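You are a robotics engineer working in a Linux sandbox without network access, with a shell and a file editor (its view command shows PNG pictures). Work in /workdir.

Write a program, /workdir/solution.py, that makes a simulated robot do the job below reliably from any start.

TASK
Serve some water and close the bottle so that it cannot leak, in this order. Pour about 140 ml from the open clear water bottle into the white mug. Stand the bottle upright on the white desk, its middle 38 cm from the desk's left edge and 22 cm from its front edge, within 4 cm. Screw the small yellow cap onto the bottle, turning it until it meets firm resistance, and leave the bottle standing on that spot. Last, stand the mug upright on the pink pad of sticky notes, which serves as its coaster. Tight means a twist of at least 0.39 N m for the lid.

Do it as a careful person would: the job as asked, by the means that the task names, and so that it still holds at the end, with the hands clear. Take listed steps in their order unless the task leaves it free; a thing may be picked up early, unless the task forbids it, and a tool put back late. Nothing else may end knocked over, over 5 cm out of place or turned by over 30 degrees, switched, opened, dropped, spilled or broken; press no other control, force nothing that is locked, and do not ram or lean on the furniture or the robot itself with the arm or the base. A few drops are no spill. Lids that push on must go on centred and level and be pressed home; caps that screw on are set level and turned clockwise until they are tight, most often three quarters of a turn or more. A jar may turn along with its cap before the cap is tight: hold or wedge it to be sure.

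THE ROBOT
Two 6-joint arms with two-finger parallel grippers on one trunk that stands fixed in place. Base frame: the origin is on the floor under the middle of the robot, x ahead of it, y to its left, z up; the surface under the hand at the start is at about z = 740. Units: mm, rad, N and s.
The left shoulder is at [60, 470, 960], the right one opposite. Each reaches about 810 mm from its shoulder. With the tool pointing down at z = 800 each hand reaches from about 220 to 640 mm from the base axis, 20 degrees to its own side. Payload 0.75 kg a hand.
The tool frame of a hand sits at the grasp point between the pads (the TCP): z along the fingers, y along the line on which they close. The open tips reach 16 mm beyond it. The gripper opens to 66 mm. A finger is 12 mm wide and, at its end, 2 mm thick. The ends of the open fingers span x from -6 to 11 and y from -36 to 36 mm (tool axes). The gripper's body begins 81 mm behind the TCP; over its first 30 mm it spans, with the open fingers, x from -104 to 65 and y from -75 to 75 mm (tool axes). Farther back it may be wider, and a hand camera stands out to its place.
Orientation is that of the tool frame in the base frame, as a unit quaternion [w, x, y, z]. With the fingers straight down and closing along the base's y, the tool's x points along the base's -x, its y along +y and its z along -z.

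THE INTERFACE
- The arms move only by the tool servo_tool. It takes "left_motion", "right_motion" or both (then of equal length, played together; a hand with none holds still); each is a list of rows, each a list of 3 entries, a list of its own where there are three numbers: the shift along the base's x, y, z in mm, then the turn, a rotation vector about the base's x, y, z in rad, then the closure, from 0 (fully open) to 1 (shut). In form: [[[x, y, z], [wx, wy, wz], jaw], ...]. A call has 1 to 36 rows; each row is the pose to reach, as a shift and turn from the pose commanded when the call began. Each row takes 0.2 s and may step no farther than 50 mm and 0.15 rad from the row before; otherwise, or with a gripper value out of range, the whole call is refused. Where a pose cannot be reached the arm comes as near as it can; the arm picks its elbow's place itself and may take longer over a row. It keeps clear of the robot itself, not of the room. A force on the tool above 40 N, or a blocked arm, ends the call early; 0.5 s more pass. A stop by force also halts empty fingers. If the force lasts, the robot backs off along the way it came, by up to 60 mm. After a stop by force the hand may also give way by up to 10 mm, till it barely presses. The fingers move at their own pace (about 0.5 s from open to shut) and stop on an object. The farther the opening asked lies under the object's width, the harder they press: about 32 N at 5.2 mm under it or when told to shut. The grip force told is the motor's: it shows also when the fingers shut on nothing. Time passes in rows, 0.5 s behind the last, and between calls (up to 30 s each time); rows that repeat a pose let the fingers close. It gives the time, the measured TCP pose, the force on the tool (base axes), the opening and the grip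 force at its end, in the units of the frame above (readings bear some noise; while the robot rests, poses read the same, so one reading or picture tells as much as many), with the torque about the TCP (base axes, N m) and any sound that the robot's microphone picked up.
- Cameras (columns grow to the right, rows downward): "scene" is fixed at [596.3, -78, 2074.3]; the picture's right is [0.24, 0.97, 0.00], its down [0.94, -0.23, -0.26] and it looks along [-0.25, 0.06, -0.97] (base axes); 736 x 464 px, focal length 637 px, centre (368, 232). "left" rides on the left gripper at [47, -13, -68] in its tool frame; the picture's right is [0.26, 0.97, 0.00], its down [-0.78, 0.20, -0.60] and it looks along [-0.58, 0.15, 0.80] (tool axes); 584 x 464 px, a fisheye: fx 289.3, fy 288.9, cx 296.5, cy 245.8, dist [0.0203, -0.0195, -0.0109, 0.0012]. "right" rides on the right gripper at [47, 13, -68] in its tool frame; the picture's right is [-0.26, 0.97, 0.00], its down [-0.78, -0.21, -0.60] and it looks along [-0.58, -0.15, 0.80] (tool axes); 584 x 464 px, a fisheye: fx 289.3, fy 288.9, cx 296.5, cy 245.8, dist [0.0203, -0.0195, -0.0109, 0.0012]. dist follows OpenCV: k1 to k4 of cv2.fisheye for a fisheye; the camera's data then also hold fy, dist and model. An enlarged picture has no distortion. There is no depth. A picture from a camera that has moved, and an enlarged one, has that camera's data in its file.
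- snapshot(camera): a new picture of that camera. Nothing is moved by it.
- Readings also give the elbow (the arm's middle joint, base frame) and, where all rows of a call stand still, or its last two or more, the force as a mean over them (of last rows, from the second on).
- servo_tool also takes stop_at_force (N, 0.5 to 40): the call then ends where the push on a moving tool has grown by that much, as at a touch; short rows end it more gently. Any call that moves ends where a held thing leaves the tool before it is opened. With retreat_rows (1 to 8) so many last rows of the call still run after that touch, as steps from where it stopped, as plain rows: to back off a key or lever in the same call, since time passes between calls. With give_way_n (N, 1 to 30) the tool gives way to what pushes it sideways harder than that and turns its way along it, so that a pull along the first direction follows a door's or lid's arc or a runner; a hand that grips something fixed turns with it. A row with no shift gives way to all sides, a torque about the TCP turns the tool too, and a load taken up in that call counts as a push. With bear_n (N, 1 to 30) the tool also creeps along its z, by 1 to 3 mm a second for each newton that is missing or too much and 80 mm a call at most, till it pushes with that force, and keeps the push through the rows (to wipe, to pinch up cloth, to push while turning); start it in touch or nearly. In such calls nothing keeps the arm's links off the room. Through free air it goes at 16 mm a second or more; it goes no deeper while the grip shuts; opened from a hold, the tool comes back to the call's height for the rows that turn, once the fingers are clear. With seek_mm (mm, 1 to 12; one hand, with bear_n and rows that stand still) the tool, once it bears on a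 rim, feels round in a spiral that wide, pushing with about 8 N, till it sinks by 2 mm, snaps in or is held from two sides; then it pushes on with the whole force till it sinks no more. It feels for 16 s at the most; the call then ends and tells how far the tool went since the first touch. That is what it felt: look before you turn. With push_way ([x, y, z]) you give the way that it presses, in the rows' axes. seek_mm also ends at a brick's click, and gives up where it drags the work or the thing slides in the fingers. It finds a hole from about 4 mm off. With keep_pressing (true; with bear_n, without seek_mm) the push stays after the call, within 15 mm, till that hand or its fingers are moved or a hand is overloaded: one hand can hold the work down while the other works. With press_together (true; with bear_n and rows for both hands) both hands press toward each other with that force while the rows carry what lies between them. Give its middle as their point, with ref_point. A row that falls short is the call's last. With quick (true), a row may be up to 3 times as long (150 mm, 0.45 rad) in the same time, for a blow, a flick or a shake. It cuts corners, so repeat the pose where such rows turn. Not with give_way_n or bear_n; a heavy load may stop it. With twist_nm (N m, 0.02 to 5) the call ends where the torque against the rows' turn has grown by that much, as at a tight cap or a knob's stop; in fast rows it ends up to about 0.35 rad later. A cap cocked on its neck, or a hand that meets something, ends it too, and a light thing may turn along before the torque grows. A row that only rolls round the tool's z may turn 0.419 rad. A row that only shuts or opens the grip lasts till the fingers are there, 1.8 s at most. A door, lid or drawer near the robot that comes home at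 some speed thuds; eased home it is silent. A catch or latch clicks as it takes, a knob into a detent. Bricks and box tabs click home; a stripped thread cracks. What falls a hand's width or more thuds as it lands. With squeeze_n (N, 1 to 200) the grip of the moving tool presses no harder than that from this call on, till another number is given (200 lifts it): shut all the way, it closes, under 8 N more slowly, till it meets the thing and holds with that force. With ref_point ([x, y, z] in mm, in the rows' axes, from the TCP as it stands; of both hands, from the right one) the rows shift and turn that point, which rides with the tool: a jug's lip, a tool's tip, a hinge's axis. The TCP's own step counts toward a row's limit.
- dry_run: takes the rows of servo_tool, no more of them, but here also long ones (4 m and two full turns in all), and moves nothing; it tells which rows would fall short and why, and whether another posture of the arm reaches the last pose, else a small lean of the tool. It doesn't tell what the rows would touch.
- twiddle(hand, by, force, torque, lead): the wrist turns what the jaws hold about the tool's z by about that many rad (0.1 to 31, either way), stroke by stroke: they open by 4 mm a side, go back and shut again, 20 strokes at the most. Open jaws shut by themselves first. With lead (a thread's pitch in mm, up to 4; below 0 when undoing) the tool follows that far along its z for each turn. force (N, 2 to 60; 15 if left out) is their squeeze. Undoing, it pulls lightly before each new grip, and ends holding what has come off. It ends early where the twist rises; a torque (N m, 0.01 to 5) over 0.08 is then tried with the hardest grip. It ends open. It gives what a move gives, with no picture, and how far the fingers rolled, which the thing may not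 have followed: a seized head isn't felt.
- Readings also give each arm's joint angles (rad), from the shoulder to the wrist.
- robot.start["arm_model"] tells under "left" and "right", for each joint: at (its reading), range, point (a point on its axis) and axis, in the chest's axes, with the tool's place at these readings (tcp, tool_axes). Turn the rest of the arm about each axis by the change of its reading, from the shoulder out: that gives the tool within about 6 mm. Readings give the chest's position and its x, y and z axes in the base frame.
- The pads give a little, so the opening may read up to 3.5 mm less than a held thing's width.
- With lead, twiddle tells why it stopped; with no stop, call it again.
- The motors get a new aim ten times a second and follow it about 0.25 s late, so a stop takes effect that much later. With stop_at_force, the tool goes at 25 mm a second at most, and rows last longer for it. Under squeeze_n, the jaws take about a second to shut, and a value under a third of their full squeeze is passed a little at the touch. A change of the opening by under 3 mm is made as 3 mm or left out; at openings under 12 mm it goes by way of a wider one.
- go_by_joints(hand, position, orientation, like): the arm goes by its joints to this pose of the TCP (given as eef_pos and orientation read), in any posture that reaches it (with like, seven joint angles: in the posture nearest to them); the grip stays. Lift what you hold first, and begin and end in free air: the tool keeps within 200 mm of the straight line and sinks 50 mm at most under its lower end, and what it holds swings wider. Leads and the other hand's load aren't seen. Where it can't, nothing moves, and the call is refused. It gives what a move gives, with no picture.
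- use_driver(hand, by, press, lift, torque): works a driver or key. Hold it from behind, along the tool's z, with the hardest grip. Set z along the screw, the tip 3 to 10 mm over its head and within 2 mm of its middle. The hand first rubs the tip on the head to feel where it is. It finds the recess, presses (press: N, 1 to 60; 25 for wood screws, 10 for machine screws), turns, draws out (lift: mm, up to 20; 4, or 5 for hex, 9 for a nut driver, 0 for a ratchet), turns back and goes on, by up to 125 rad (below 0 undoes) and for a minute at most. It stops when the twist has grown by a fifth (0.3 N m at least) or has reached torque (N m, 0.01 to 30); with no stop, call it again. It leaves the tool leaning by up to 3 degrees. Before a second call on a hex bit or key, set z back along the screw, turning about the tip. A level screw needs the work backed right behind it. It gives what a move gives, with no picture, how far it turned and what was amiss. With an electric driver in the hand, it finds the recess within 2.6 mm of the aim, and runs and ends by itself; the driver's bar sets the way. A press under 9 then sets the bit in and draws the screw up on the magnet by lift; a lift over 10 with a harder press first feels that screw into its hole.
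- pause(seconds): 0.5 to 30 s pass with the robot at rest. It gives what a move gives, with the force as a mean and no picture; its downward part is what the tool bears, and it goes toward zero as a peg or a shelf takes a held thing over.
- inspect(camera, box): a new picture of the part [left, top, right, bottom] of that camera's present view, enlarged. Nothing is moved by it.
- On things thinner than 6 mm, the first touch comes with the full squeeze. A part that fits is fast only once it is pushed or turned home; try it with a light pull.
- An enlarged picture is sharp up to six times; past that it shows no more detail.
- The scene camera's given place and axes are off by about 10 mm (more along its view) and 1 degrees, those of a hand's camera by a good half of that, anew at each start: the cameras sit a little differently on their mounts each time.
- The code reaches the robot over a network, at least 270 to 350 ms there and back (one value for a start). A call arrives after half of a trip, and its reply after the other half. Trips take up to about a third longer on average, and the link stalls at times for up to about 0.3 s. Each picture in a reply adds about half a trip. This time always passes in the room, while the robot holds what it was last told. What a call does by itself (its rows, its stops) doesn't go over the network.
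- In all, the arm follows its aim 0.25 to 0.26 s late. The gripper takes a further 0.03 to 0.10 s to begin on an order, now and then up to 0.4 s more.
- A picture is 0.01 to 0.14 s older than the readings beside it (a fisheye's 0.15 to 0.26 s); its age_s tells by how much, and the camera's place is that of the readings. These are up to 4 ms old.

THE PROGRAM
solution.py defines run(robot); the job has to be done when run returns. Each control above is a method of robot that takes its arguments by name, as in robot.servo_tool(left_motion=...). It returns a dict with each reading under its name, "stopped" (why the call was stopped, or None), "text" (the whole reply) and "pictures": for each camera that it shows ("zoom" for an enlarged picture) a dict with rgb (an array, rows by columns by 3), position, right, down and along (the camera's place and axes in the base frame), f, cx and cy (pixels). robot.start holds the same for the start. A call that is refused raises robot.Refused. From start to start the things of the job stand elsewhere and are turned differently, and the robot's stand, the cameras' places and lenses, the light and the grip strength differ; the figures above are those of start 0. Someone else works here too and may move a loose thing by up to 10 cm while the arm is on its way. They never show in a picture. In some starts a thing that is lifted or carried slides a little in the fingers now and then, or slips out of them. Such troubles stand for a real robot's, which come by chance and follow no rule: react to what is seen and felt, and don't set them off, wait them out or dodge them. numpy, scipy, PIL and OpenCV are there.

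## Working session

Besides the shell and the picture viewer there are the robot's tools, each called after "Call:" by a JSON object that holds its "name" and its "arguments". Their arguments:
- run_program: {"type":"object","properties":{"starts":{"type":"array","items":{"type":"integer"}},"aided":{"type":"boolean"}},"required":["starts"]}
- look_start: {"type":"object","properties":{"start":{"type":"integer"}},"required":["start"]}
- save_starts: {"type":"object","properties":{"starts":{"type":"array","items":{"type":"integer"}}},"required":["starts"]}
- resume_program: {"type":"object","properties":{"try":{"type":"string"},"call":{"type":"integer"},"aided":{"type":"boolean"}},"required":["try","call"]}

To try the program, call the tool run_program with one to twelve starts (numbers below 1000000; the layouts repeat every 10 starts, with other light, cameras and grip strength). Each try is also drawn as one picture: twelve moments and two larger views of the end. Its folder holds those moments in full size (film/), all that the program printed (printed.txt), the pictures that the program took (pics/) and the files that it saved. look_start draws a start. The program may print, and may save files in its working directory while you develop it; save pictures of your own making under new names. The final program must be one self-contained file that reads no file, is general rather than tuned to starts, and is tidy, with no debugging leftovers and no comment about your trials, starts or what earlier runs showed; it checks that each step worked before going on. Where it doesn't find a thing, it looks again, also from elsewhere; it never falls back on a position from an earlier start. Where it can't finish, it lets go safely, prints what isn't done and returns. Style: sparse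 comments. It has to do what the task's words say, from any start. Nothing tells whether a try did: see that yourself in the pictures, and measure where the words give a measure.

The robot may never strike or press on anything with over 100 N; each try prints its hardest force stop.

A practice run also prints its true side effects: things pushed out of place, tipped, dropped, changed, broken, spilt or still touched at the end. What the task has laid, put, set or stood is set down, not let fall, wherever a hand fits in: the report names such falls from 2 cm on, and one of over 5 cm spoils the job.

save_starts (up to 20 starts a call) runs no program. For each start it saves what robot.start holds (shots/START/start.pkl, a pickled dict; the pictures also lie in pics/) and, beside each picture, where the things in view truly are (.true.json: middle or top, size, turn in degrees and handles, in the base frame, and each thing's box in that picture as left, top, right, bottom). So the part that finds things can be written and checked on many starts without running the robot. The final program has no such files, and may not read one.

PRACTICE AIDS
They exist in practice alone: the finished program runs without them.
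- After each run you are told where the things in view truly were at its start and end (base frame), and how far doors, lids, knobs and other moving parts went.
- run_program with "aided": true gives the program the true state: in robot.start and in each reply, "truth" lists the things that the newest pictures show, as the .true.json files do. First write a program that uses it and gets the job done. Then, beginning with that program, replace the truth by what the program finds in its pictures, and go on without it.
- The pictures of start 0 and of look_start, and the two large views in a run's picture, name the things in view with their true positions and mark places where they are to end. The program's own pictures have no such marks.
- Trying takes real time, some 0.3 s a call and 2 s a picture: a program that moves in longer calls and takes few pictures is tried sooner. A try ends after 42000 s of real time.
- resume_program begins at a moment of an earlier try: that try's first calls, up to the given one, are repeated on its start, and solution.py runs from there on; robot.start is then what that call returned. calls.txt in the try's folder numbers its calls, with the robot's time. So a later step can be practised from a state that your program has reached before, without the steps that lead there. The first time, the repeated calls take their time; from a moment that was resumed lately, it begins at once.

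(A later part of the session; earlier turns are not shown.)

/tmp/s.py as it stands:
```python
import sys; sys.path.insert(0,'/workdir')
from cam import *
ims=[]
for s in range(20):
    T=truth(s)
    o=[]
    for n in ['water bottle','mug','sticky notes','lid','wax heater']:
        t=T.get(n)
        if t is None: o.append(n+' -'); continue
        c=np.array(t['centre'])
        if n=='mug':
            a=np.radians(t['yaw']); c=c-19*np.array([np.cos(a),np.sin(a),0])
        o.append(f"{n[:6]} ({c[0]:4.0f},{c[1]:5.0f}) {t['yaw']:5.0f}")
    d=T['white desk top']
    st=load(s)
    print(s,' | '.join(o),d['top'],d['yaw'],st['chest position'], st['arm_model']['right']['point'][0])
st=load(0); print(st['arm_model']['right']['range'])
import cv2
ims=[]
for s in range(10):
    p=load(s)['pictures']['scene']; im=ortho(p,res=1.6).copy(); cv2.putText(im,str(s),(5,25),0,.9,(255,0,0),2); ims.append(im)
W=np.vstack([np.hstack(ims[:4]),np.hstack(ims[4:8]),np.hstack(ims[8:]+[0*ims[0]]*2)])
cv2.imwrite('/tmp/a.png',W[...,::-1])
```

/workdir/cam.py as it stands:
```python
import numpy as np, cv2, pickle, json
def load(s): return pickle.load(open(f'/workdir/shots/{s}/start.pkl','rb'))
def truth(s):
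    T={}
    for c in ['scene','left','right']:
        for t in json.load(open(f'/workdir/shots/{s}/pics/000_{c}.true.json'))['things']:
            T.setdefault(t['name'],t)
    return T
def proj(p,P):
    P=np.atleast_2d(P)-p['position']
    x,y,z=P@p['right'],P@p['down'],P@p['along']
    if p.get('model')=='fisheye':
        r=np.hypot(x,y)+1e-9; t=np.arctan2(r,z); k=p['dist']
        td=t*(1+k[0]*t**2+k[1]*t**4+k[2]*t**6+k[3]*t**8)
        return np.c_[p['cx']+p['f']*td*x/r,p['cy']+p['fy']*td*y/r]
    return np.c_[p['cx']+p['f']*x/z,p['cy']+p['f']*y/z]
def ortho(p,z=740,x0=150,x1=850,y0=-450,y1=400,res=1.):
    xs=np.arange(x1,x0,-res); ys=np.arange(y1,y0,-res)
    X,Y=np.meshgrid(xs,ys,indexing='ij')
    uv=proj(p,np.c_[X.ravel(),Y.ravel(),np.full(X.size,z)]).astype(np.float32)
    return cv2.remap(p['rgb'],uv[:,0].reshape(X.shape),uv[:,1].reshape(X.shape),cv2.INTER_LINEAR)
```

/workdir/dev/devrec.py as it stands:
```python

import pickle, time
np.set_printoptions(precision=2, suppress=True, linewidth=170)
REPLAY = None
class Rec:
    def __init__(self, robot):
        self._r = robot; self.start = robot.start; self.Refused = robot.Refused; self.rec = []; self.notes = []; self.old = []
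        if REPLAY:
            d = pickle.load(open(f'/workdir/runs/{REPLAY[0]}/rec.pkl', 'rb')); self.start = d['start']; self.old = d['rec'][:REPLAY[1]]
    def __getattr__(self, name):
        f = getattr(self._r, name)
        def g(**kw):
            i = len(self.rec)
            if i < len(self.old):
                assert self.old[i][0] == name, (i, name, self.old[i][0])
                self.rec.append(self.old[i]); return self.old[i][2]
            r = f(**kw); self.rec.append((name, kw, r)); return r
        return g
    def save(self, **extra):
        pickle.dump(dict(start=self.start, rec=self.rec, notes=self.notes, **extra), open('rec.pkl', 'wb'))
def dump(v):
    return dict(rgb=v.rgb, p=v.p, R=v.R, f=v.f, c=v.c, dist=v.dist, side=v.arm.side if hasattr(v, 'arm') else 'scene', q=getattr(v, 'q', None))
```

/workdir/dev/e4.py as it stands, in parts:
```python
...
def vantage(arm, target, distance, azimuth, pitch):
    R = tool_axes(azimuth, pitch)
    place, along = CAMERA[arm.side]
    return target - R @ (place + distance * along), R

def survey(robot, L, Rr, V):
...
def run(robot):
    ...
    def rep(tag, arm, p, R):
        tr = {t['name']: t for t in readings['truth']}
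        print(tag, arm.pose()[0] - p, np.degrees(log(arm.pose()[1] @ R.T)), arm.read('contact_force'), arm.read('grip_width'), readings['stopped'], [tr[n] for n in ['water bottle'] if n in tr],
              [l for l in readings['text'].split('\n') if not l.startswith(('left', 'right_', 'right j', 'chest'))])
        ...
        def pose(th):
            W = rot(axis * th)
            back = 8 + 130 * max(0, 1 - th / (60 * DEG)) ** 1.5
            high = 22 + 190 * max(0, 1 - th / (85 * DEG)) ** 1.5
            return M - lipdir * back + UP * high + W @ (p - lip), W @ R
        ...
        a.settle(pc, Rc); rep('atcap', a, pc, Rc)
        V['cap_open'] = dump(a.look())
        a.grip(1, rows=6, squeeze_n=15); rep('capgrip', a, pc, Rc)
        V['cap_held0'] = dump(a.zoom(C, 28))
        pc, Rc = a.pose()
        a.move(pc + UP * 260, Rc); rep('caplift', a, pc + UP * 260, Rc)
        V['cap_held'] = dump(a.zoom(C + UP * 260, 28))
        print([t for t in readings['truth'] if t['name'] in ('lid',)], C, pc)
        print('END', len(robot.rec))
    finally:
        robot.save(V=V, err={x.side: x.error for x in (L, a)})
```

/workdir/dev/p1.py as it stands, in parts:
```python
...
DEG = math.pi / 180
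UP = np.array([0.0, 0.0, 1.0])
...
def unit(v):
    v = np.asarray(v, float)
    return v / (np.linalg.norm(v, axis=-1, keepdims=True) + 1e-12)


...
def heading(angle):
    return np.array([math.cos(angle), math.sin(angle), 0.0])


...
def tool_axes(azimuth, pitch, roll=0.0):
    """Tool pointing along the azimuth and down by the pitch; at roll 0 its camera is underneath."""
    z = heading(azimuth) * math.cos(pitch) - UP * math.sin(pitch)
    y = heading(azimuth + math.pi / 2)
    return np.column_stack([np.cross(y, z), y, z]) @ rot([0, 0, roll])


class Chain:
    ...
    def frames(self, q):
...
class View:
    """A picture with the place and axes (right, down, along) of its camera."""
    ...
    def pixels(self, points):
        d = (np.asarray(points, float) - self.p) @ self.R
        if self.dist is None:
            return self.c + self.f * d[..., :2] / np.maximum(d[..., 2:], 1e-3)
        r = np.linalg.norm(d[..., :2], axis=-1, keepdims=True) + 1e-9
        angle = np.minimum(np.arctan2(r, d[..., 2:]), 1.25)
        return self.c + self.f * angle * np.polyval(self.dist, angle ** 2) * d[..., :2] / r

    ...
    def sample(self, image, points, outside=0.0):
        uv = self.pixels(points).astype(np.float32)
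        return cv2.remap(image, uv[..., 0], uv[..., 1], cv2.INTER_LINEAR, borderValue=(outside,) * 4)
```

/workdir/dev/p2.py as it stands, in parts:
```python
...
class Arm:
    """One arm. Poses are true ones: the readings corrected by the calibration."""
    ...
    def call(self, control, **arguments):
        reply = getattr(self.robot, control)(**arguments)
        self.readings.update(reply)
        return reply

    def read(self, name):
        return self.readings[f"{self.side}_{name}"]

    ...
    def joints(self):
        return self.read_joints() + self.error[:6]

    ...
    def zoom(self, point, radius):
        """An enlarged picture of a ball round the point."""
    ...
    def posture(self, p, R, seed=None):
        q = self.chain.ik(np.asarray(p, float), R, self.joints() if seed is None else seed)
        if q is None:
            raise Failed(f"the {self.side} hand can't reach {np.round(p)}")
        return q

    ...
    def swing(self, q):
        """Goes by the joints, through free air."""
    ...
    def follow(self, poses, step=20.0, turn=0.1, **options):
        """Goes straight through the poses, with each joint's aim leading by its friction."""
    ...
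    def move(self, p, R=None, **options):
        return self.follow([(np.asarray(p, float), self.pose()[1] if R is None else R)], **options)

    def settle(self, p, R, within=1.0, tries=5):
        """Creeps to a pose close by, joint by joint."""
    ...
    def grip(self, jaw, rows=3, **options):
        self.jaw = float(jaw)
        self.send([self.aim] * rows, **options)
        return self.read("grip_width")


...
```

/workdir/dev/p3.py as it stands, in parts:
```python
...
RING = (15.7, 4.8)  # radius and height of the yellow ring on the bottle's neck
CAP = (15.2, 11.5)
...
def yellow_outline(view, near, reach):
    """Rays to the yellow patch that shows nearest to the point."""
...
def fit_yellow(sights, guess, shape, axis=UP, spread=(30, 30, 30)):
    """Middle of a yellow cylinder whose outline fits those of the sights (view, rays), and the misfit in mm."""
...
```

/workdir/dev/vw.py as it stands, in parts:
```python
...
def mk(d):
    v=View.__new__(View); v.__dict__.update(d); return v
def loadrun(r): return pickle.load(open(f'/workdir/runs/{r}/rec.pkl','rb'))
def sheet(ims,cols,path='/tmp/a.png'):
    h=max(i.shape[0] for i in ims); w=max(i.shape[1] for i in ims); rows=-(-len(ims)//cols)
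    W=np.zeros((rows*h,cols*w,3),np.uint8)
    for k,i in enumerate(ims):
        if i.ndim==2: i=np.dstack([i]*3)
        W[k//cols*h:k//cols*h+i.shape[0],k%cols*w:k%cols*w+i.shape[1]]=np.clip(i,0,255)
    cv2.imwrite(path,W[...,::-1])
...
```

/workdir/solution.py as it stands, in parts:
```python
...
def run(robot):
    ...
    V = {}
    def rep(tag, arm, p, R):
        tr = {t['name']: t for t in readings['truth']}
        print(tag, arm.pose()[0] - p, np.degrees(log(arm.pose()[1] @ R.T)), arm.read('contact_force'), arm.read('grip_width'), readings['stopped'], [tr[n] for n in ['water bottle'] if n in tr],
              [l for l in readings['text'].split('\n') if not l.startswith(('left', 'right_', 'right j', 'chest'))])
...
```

View /tmp/a.png

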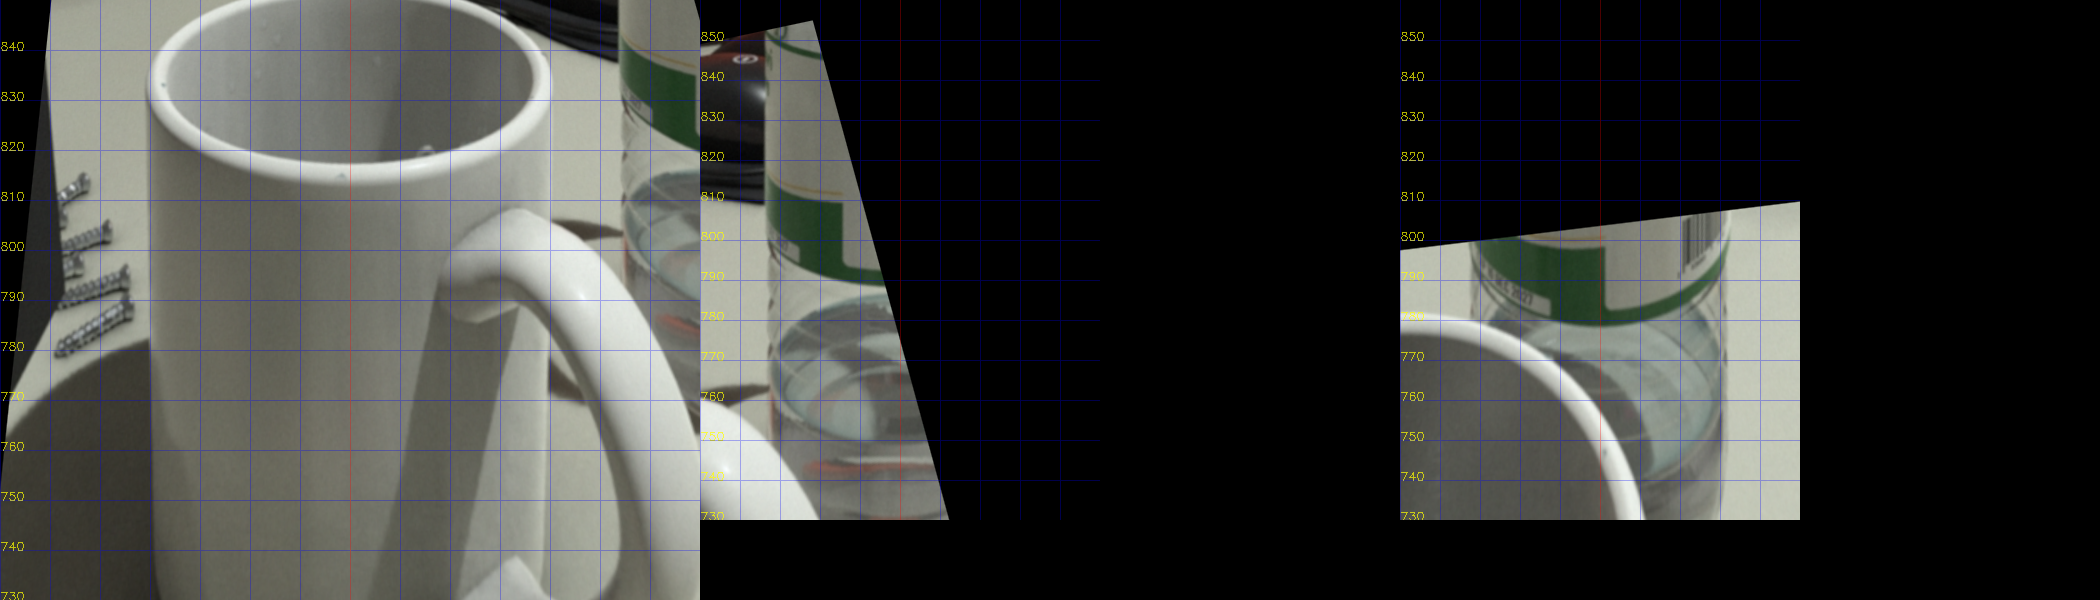

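```bash
cd /workdir; sed -i "s/d=T\['white desk top'\]/d=T.get('white desk top',dict(top=0,yaw=0))/" /tmp/s.py; python3 /tmp/s.py
```

```text
0 water  ( 574,  -49)   119 | mug ( 449,   32)  -179 | sticky ( 283,  219)   142 | lid ( 300, -140)   -90 | wax he ( 346, -294)   -90 [580.0, -550.0, 740.0] -90.0 [-0.0, 0.1, 960.0] [60.0, -470.0, -48.0]
1 water  ( 468, -136)   -86 | mug ( 394,   56)  -170 | sticky ( 305,  196)    42 | lid ( 300, -140)   -90 | wax he ( 346, -294)   -90 0 0 [0.1, -0.1, 959.9] [60.0, -470.0, -48.1]
2 water  ( 581, -142)    95 | mug ( 377,  -33)   159 | sticky ( 398,  156)    32 | lid ( 300, -190)   -90 | wax he ( 346, -344)   -90 [580.0, -600.0, 740.0] -90.0 [-0.0, 0.1, 959.8] [60.0, -470.0, -48.0]
3 water  ( 596, -137)   -10 | mug ( 352,   38)  -109 | sticky ( 448,  153)    92 | lid ( 300, -190)   -90 | wax he ( 346, -344)   -90 [580.0, -600.0, 740.0] -90.0 [-0.0, 0.1, 960.1] [60.0, -470.0, -48.0]
4 water  ( 606,  -20)   177 | mug ( 399,  115)  -126 | sticky ( 330,  268)   102 | lid ( 300,  -90)   -90 | wax he ( 346, -244)   -90 [580.0, -500.0, 740.0] -90.0 [-0.1, 0.1, 960.0] [60.0, -470.0, -48.0]
5 water  ( 582,  -73)  -170 | mug ( 377,   25)   -11 | sticky ( 416,  201)  -176 | lid ( 300, -140)   -90 | wax he ( 346, -294)   -90 [580.0, -550.0, 740.0] -90.0 [-0.1, -0.1, 960.0] [60.0, -470.0, -48.0]
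6 water  ( 503, -165)    -2 | mug ( 302,  -39)   166 | sticky ( 337,  152)   -45 | lid ( 300, -190)   -90 | wax he ( 346, -344)   -90 0 0 [0.0, 0.1, 960.1] [60.0, -470.0, -48.1]
7 water  ( 561,  -19)    86 | mug ( 334,  120)   -97 | sticky ( 498,  224)  -134 | lid ( 300, -140)   -90 | wax he ( 346, -294)   -90 [580.0, -550.0, 740.0] -90.0 [0.1, -0.2, 959.9] [60.0, -470.0, -48.0]
8 water  ( 611,  -23)    84 | mug ( 349,  129)    -1 | sticky ( 452,  261)  -134 | lid ( 350,  -90)   -90 | wax he ( 396, -244)   -90 [630.0, -500.0, 740.0] -90.0 [-0.0, -0.0, 960.1] [60.0, -470.0, -48.1]
9 water  ( 624,  -82)  -151 | mug ( 537,  151)    31 | sticky ( 367,  155)   -21 | lid ( 350, -140)   -90 | wax he ( 396, -294)   -90 [630.0, -550.0, 740.0] -90.0 [0.1, -0.3, 959.9] [60.0, -470.0, -48.0]
10 water  ( 574,  -49)   119 | mug ( 449,   32)  -179 | sticky ( 283,  219)   142 | lid ( 300, -140)   -90 | wax he ( 346, -294)   -90 0 0 [0.1, 0.0, 960.0] [60.0, -470.0, -48.0]
11 water  ( 468, -136)   -86 | mug ( 394,   56)  -170 | sticky ( 305,  196)    42 | lid ( 300, -140)   -90 | wax he ( 346, -294)   -90 [580.0, -550.0, 740.0] -90.0 [-0.1, -0.0, 960.0] [60.0, -470.0, -48.0]
12 water  ( 581, -142)    95 | mug ( 377,  -33)   159 | sticky ( 398,  156)    32 | lid ( 300, -190)   -90 | wax he ( 346, -344)   -90 0 0 [-0.1, 0.1, 959.9] [60.0, -470.0, -48.0]
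13 water  ( 596, -137)   -10 | mug ( 352,   38)  -109 | sticky ( 448,  153)    92 | lid ( 300, -190)   -90 | wax he ( 346, -344)   -90 0 0 [0.1, 0.0, 960.2] [60.0, -470.0, -48.0]
14 water  ( 606,  -20)   177 | mug ( 399,  115)  -126 | sticky ( 330,  268)   102 | lid ( 300,  -90)   -90 | wax heater - [580.0, -500.0, 740.0] -90.0 [0.1, -0.0, 960.0] [60.0, -470.0, -48.1]
15 water  ( 582,  -73)  -170 | mug ( 377,   25)   -11 | sticky ( 416,  201)  -176 | lid ( 300, -140)   -90 | wax he ( 346, -294)   -90 [580.0, -550.0, 740.0] -90.0 [-0.0, -0.1, 960.0] [60.0, -470.0, -48.1]
16 water  ( 503, -165)    -2 | mug ( 302,  -39)   166 | sticky ( 337,  152)   -45 | lid ( 300, -190)   -90 | wax he ( 346, -344)   -90 [580.0, -600.0, 740.0] -90.0 [0.0, 0.3, 960.0] [60.0, -470.0, -48.0]
17 water  ( 561,  -19)    86 | mug ( 334,  120)   -97 | sticky ( 498,  224)  -134 | lid ( 300, -140)   -90 | wax he ( 346, -294)   -90 [580.0, -550.0, 740.0] -90.0 [0.1, -0.1, 960.0] [60.0, -470.0, -48.1]
18 water  ( 611,  -23)    83 | mug ( 349,  129)    -1 | sticky ( 452,  261)  -134 | lid ( 350,  -90)   -90 | wax heater - [630.0, -500.0, 740.0] -90.0 [0.0, -0.1, 960.1] [60.0, -470.0, -48.1]
19 water  ( 624,  -82)  -151 | mug ( 537,  151)    31 | sticky ( 367,  155)   -21 | lid ( 350, -140)   -90 | wax heater - [630.0, -550.0, 740.0] -90.0 [-0.1, -0.0, 960.0] [60.0, -470.0, -48.0]
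[[-3.05433, 3.05433], [-1.81514, 1.22173], [0.0, 0.0], [0.03491, 3.10669], [-3.05433, 3.05433], [-1.8326, 2.19911], [-3.05433, 3.05433]]
```

View /tmp/a.png

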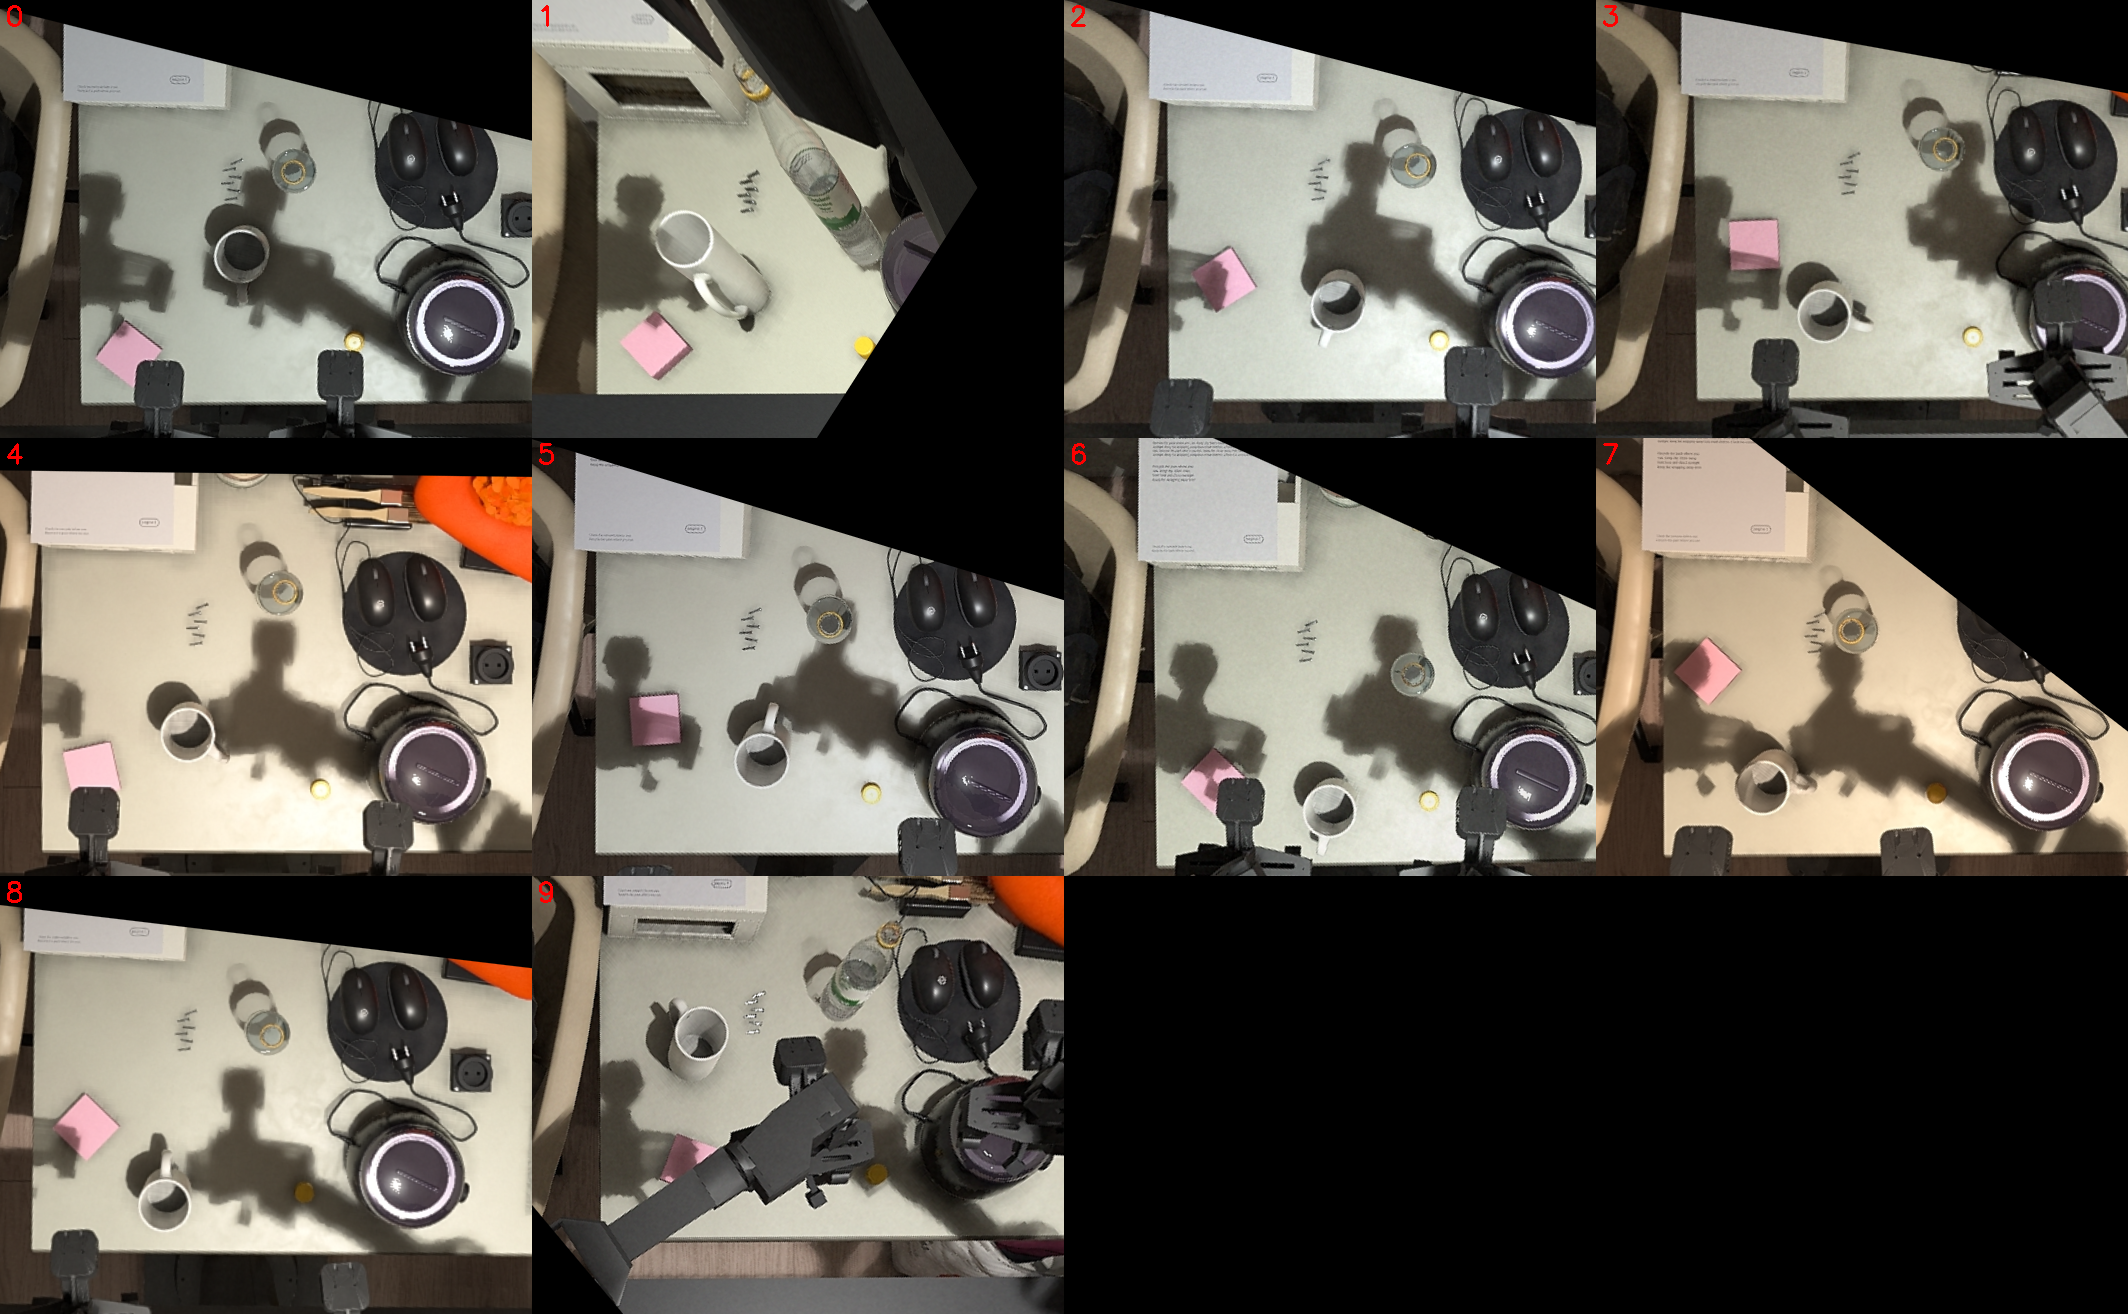

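```bash
cd /workdir; grep -n "" runs/008_start0/calls.txt | sed -n '52,62p' | cut -c1-150
sed -n '1,/^def run/p' dev/e4.py | head -n -1 > dev/ebase.py
cat > dev/e5.py <<'E'
def run(robot):
    robot = Rec(robot)
    readings = dict(robot.start)
    L, a = Arm(robot, readings, 'left'), Arm(robot, readings, 'right')
    V = {}
    try:
        survey(robot, L, a, V)
        print(len(robot.rec))
        sc = View(robot.start['pictures']['scene'])
        P = np.array([480., -100, 1060])
        for k, (roll, jaw) in enumerate([(0, 0), (0, 1), (90, 0), (45, 0), (-45, 0), (170, 0)]):
            R = tool_axes(80 * DEG, 0 * DEG, roll * DEG)
            a.swing(a.posture(P, R, [.8, .3, 1.6, -1, 1, 1]))
            a.grip(jaw, rows=4)
            u, v = sc.pixels(P - R[:, 2] * 110)
            z = View(robot.inspect(camera='scene', box=[int(u - 130), int(v - 100), int(u + 130), int(v + 100)])['pictures']['zoom'])
            V[f'g{k}'] = dump(z); V[f'g{k}']['tool'] = a.pose(); V[f'g{k}']['joints'] = a.chain.frames(a.joints())
    finally:
        robot.save(V=V, err={x.side: x.error for x in (L, a)})
E
cat > dev/mk.sh <<'E'
#!/bin/bash
# usage: mk.sh "files" [run ncalls]
cd /workdir/dev; cat $1 > ../solution.py
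if [ -n "$2" ]; then sed -i "s/^REPLAY = None/REPLAY = ('$2', $3)/" ../solution.py; fi
E
chmod +x dev/mk.sh; dev/mk.sh "p1.py p2.py p3.py devrec.py ebase.py e5.py" 008_start0 57; python3 -c "
import pickle; d=pickle.load(open('runs/008_start0/rec.pkl','rb')); print([r[0] for r in d['rec'][52:60]])"
```

```text
52:52 70.1 s pause
53:53 70.4 s snapshot
54:54 72.4 s go_by_joints
55:55 73.7 s pause
56:56 74.1 s snapshot
57:57 76.2 s go_by_joints
58:58 82.9 s go_by_joints
59:59 84.4 s servo_tool
60:60 84.8 s inspect
61:61 87.4 s servo_tool
62:62 87.8 s inspect
['snapshot', 'go_by_joints', 'pause', 'snapshot', 'go_by_joints', 'go_by_joints', 'servo_tool', 'inspect']
```

Call:
{"name": "resume_program", "arguments": {"try": "runs/008_start0", "call": 57, "aided": true}}

```text
start 0: the program crashed; ended at 103 s after 12 calls; force stops 0; side effects: none; picture: runs/009_start0/film.png
truly, at the start (base frame, mm): water bottle middle [574.0, -49.0, 846.0], turned 119.0 degrees; mug middle [430.0, 32.0, 787.0], turned -179.0 degrees; white desk top top [580.0, -550.0, 740.0], turned -90.0 degrees; sticky notes middle [283.0, 219.0, 745.0], turned 142.0 degrees; wax heater lid middle [346.0, -294.0, 847.0], turned -90.0 degrees; lid middle [300.0, -140.0, 746.0], turned -90.0 degrees; wax heater middle [346.0, -294.0, 783.0], turned -90.0 degrees; heater dial middle [312.0, -382.0, 786.0], turned to 0.0 degrees (shut 0.0, open 240.0); wax heater cord middle [431.0, -308.0, 747.0]
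truly, at the end (base frame, mm): water bottle middle [574.0, -49.0, 846.0], turned 119.0 degrees; mug middle [430.0, 32.0, 787.0], turned -179.0 degrees; white desk top top [580.0, -550.0, 740.0], turned -90.0 degrees; sticky notes middle [283.0, 219.0, 745.0], turned 142.0 degrees; wax heater lid middle [346.0, -294.0, 847.0], turned -90.0 degrees; mouse cord middle [630.0, -186.0, 752.0]; mouse middle [608.0, -226.0, 761.0], turned -82.0 degrees; screw middle [528.0, 55.0, 742.0], turned -83.0 degrees; screw middle [542.0, 51.0, 742.0], turned -100.0 degrees; screw middle [563.0, 48.0, 742.0], turned -95.0 degrees; screw middle [553.0, 60.0, 742.0], turned -88.0 degrees; wax heater plug middle [506.0, -297.0, 760.0], turned -72.0 degrees; screw middle [587.0, 45.0, 742.0], turned -70.0 degrees; screw middle [575.0, 57.0, 742.0], turned -80.0 degrees; lid middle [300.0, -140.0, 746.0], turned -90.0 degrees; round mouse mat middle [575.0, -273.0, 741.0], turned -90.0 degrees
truly, parts that move: heater dial turns from 0 (shut) to 240 (open) degrees: 0 at the start, 0 to 0 on the way, 0 at the end
7073 0.6777887742117913 [array([ 1.48, -0.03, -0.19, -1.31,  0.21, -0.83,  0.21, -0.49,  0.22, -0.3 , -0.03,  0.33]), array([-0.68,  0.  , -0.27,  0.34,  1.03,  0.24,  2.01, -0.48,  0.1 , -1.64, -0.84,  1.36])]
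57
Traceback (most recent call last):
  File "solution.py", line 456, in run
    a.swing(a.posture(P, R, [.8, .3, 1.6, -1, 1, 1]))
            ~~~~~~~~~^^^^^^^^^^^^^^^^^^^^^^^^^^^^^^^
  File "solution.py", line 202, in posture
    raise Failed(f"the {self.side} hand can't reach {np.round(p)}")
<run_path>.Failed: the right hand can't reach [ 480. -100. 1060.]
```

```bash
cd /workdir; cat > /tmp/s.py <<'E'
import sys; sys.path.insert(0,'/workdir/dev')
from vw import *
d=loadrun('009_start0'); V=d['V']; print(V.keys())
ims=[]
for k in V:
    if k[0]!='g': continue
    v=mk(V[k]); p,R=V[k]['tool']
    n=unit(np.cross(R[:,2],v.p-p))
    u=np.arange(-160,160,.5); z=np.arange(40,-330,-.5)
    P=p+u[None,:,None]*n+z[:,None,None]*R[:,2]
    im=v.sample(v.rgb,P); im=(255*(im/255.)**.6).astype(np.uint8); o=im.copy()
    for zz in range(40,-330,-20): y=(40-zz)*2; cv2.line(im,(0,y),(640,y),(0,0,255)); cv2.putText(o,str(zz),(0,y),0,.45,(255,0,0))
    for uu in range(-160,160,20): x=(uu+160)*2; cv2.line(im,(x,0),(x,800),(255,0,0) if uu==0 else (0,0,255))
    im=cv2.addWeighted(im,.3,o,.7,0); cv2.putText(im,str((n@R).round(2)),(200,20),0,.6,(255,0,0),2)
    ims.append(im)
sheet(ims,3)
E
python3 /tmp/s.py
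```

```text
dict_keys(['survey', 'g0', 'g1', 'g2', 'g3'])
```

View /tmp/a.png

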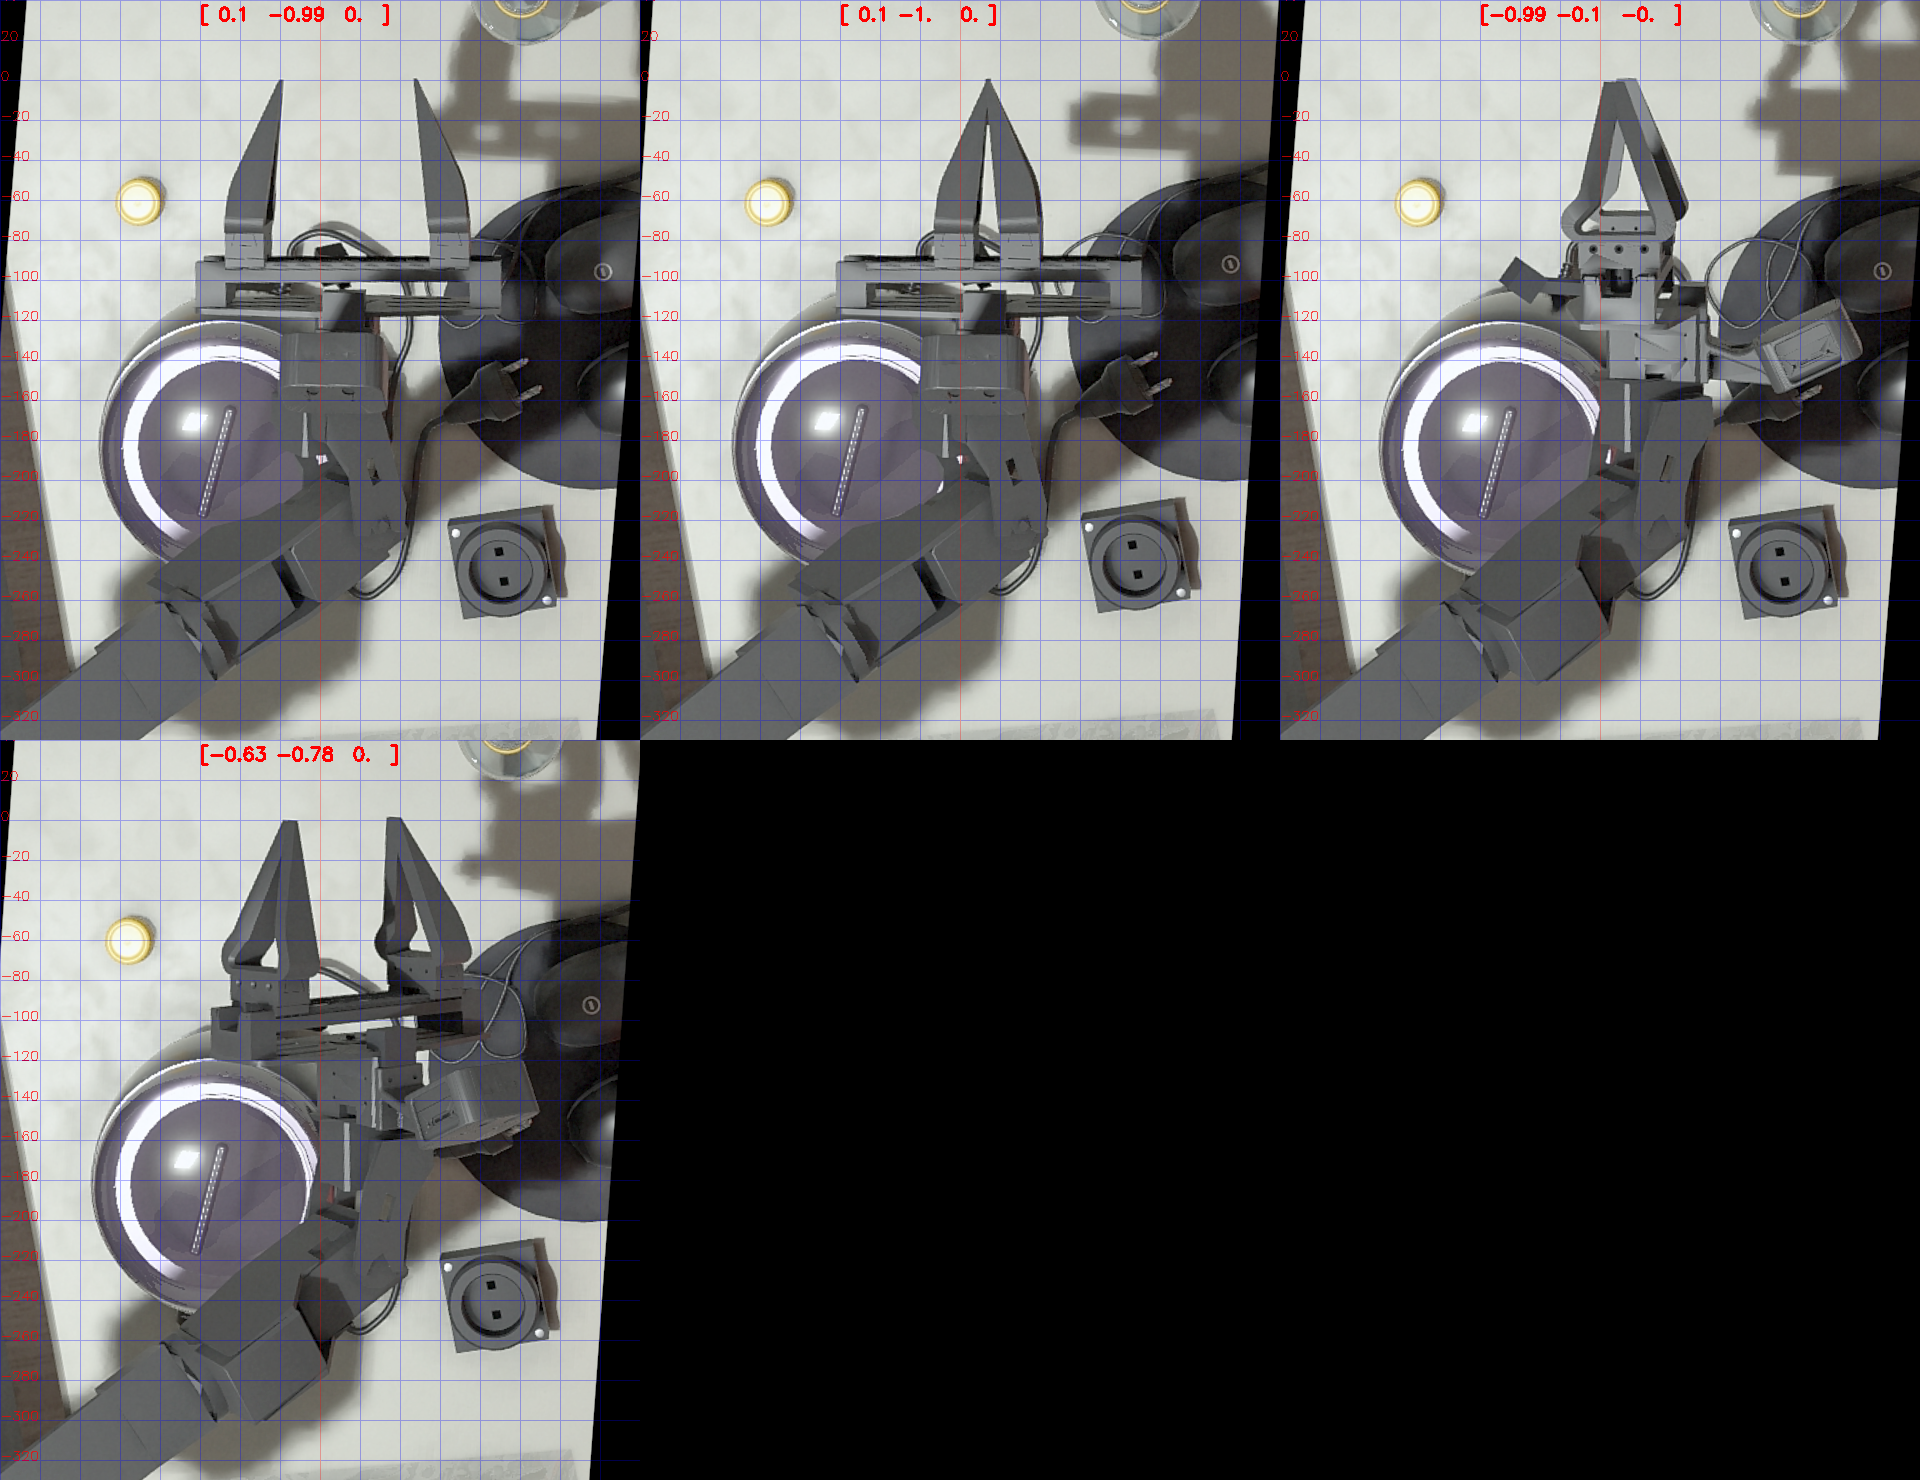

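```bash
cd /workdir; python3 - <<'E'
s=open('dev/e4.py').read()
s=s.replace("        print('END', len(robot.rec))\n","""        print('END', len(robot.rec))
        def tr(n): return [(t['centre'], t['yaw'], t['tilt']) for t in readings['truth'] if t['name'] == n]
        def txt(): return [l for l in readings['text'].split('\\n') if not l.startswith(('left', 'right_', 'right j', 'chest'))]
        ring = np.array([421., -80, desk + 198.4])
        azl = -20 * DEG
        sights = []
        for k, pit in enumerate((55, 30)):
            p, R = vantage(L, ring, (230, 150)[k], azl, pit * DEG)
            if k == 0:
                L.swing(L.posture(p + UP * 20, R, [.8, .3, 1.6, 0, 1, 0]))
            L.move(p, R); rep('look', L, p, R)
            v = L.zoom(ring, 35); V[f'lring{k}'] = dump(v)
            sights.append((v, yellow_outline(v, ring, 30)))
        ring, miss = fit_yellow(sights, ring, RING); print('ring', ring, miss)
        foot = np.r_[ring[:2], desk]
        R = tool_axes(azl, 15 * DEG)
        p = foot + UP * 170
        L.follow([(p - heading(azl) * 60, R), (p, R)]); rep('around', L, p, R)
        L.settle(p, R, tries=2)
        p = foot + UP * 105
        L.move(p, R, step=10); rep('down', L, p, R)
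        L.settle(p, R); rep('settle', L, p, R)
        L.grip(1, rows=6, squeeze_n=20); rep('grip', L, p, R)
        print('HELD', len(robot.rec))
        v = mkview = None
        v = a.zoom(a.pose()[0] + a.pose()[1][:, 2] * 12, 28)
        pt, Rt = a.pose()
        c, miss = fit_yellow([(v, yellow_outline(v, pt + Rt[:, 2] * 12, 20))], pt + Rt[:, 2] * 12.3, CAP, spread=(30, 30, .3))
        off = Rt.T @ (c - pt); print('cap in hand', off, miss)
        sights = []
        for k, azr in enumerate((60, -20)):
            Rc = tool_axes(azr * DEG, 90 * DEG)
            p = ring + UP * 55 - Rc @ off
            a.move(p, Rc); rep('over', a, p, Rc)
            v = a.zoom(ring + UP * 20, 45); V[f'over{k}'] = dump(v)
            sights.append((v, yellow_outline(v, ring, 8)))
            print(fit_yellow(sights[-1:], ring, RING, spread=(30, 30, .3)))
        ring, miss = fit_yellow(sights, ring, RING); print('ring', ring, miss)
        p = ring + UP * (14.6 + 6.5 + 4) - Rc @ off
        a.move(p, Rc, step=8); a.settle(p, Rc, within=0.6); rep('above', a, p, Rc)
        V['above'] = dump(a.zoom(ring + UP * 10, 35)); print(tr('lid'), tr('water bottle'))
        print('ABOVE', len(robot.rec))
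        for k in range(4):
            q = p - UP * 3 * (k + 1)
            a.move(q, Rc, step=3); rep('lower', a, p, Rc)
            V[f'lower{k}'] = dump(a.zoom(ring + UP * 10, 35)); print(tr('lid'), tr('water bottle'))
        print('ON', len(robot.rec))
        for k in range(3):
            a.call('twiddle', hand='right', by=3.0, force=15, torque=0.5, lead=3); print(readings['text']); rep('tw', a, p, Rc)
            V[f'tw{k}'] = dump(a.zoom(ring + UP * 10, 35)); print(tr('lid'), tr('water bottle'))
""")
open('dev/e6.py','w').write(s)
E
dev/mk.sh "p1.py p2.py p3.py devrec.py e6.py" 008_start0 144
```

```text
(no output)
```

Call:
{"name": "resume_program", "arguments": {"try": "runs/008_start0", "call": 144, "aided": true}}

```text
start 0: the program crashed; ended at 243 s after 1 calls; force stops 0; side effects: water bottle/cap is still touched; picture: runs/010_start0/film.png
truly, at the start (base frame, mm): water bottle middle [574.0, -49.0, 846.0], turned 119.0 degrees; mug middle [430.0, 32.0, 787.0], turned -179.0 degrees; white desk top top [580.0, -550.0, 740.0], turned -90.0 degrees; sticky notes middle [283.0, 219.0, 745.0], turned 142.0 degrees; wax heater lid middle [346.0, -294.0, 847.0], turned -90.0 degrees; lid middle [300.0, -140.0, 746.0], turned -90.0 degrees; wax heater middle [346.0, -294.0, 783.0], turned -90.0 degrees; heater dial middle [312.0, -382.0, 786.0], turned to 0.0 degrees (shut 0.0, open 240.0); wax heater cord middle [431.0, -308.0, 747.0]
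truly, at the end (base frame, mm): water bottle middle [426.0, -79.0, 846.0], turned 118.0 degrees; mug middle [430.0, 32.0, 787.0], turned -179.0 degrees; white desk top top [580.0, -550.0, 740.0], turned -90.0 degrees; sticky notes middle [283.0, 219.0, 745.0], turned 142.0 degrees; lid middle [300.0, -139.0, 1006.0], turned -90.0 degrees; wax heater lid middle [346.0, -294.0, 847.0], turned -90.0 degrees; wax heater middle [346.0, -294.0, 783.0], turned -90.0 degrees; heater dial middle [312.0, -382.0, 786.0], turned to 0.0 degrees (shut 0.0, open 240.0); wax heater cord middle [431.0, -308.0, 747.0]; wax heater plug middle [506.0, -297.0, 760.0], turned -72.0 degrees; screw middle [528.0, 55.0, 742.0], turned -83.0 degrees; mouse middle [608.0, -226.0, 761.0], turned -82.0 degrees; round mouse mat middle [575.0, -273.0, 741.0], turned -90.0 degrees; screw middle [542.0, 51.0, 742.0], turned -100.0 degrees; screw middle [553.0, 60.0, 742.0], turned -88.0 degrees; screw middle [563.0, 48.0, 742.0], turned -95.0 degrees
truly, parts that move: heater dial turns from 0 (shut) to 240 (open) degrees: 0 at the start, 0 to 0 on the way, 0 at the end
, 12.9, -9.6] 65.9 None [{'name': 'water bottle', 'centre': [426.0, -79.0, 846.0], 'size': [64.0, 64.0, 213.0], 'yaw': 118.0, 'tilt': 0, 'foot_top_z': [740.0, 953.0]}] ['time: 188.7']
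the left hand can't reach [403.  55. 909.]
the left hand can't reach [400.  44. 888.]
cap [ 293.93 -140.74  750.82] 0.36490830106779115
atcap [-0.08 -1.   -0.26] [-0.23 -0.16 -0.09] [-3.8, -6.5, 5.9] 50.9 None [{'name': 'water bottle', 'centre': [426.0, -79.0, 846.0], 'size': [64.0, 64.0, 213.0], 'yaw': 118.0, 'tilt': 0, 'foot_top_z': [740.0, 953.0]}] ['time: 224.1']
atcap [-0.29  0.03 -0.19] [ 0.04 -0.13  0.24] [2.1, 2.9, -2.2] 50.9 None [{'name': 'water bottle', 'centre': [426.0, -79.0, 846.0], 'size': [64.0, 64.0, 213.0], 'yaw': 118.0, 'tilt': 0, 'foot_top_z': [740.0, 953.0]}] ['time: 227.9']
capgrip [-0.29  0.03 -0.19] [ 0.04 -0.13  0.24] [-1.7, -1.5, 0.0] 30.6 None [{'name': 'water bottle', 'centre': [426.0, -79.0, 846.0], 'size': [64.0, 64.0, 213.0], 'yaw': 118.0, 'tilt': 0, 'foot_top_z': [740.0, 953.0]}] ['time: 231.6']
caplift [ 0.13  0.02 -1.21] [-0.28  0.11 -0.02] [1.6, 1.3, -8.3] 30.6 None [{'name': 'water bottle', 'centre': [426.0, -79.0, 846.0], 'size': [64.0, 64.0, 213.0], 'yaw': 118.0, 'tilt': 0, 'foot_top_z': [740.0, 953.0]}] ['time: 235.9']
[{'name': 'lid', 'centre': [300.0, -139.0, 1005.0], 'size': [32.0, 32.0, 13.0], 'yaw': -90.0, 'tilt': 0, 'foot_top_z': [998.0, 1011.0]}] [ 293.93 -140.74  750.82] [ 293.64 -140.71  763.14]
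END 144
Traceback (most recent call last):
  File "solution.py", line 551, in run
    L.swing(L.posture(p + UP * 20, R, [.8, .3, 1.6, 0, 1, 0]))
    ~~~~~~~^^^^^^^^^^^^^^^^^^^^^^^^^^^^^^^^^^^^^^^^^^^^^^^^^^^
  File "solution.py", line 221, in swing
    reply = self.call("go_by_joints", hand=self.side, position=p.tolist(), orientation=[w, x, y, z],
  File "solution.py", line 149, in call
    reply = getattr(self.robot, control)(**arguments)
  File "solution.py", line 415, in g
    r = f(**kw); self.rec.append((name, kw, r)); return r
Refused: it found no way there; nothing moved
```

```bash
cd /workdir; python3 - <<'E'
s=open('dev/e6.py').read()
s=s.replace("        azl = -20 * DEG\n","        azl = -20 * DEG\n        a.move(np.array([330., -380, 1060]), Rc)\n")
s=s.replace("        sights = []\n        for k, azr","        sights = []\n        a.move(ring + UP * 110, Rc)\n        for k, azr")
open('dev/e6.py','w').write(s)
E
dev/mk.sh "p1.py p2.py p3.py devrec.py e6.py" 008_start0 144; sed -i 's/^    def rep(tag, arm, p, R):/    def rep(tag, arm, p, R):\n        if len(robot.rec) <= len(robot.old): return/' solution.py dev/e6.py
```

```text
(no output)
```

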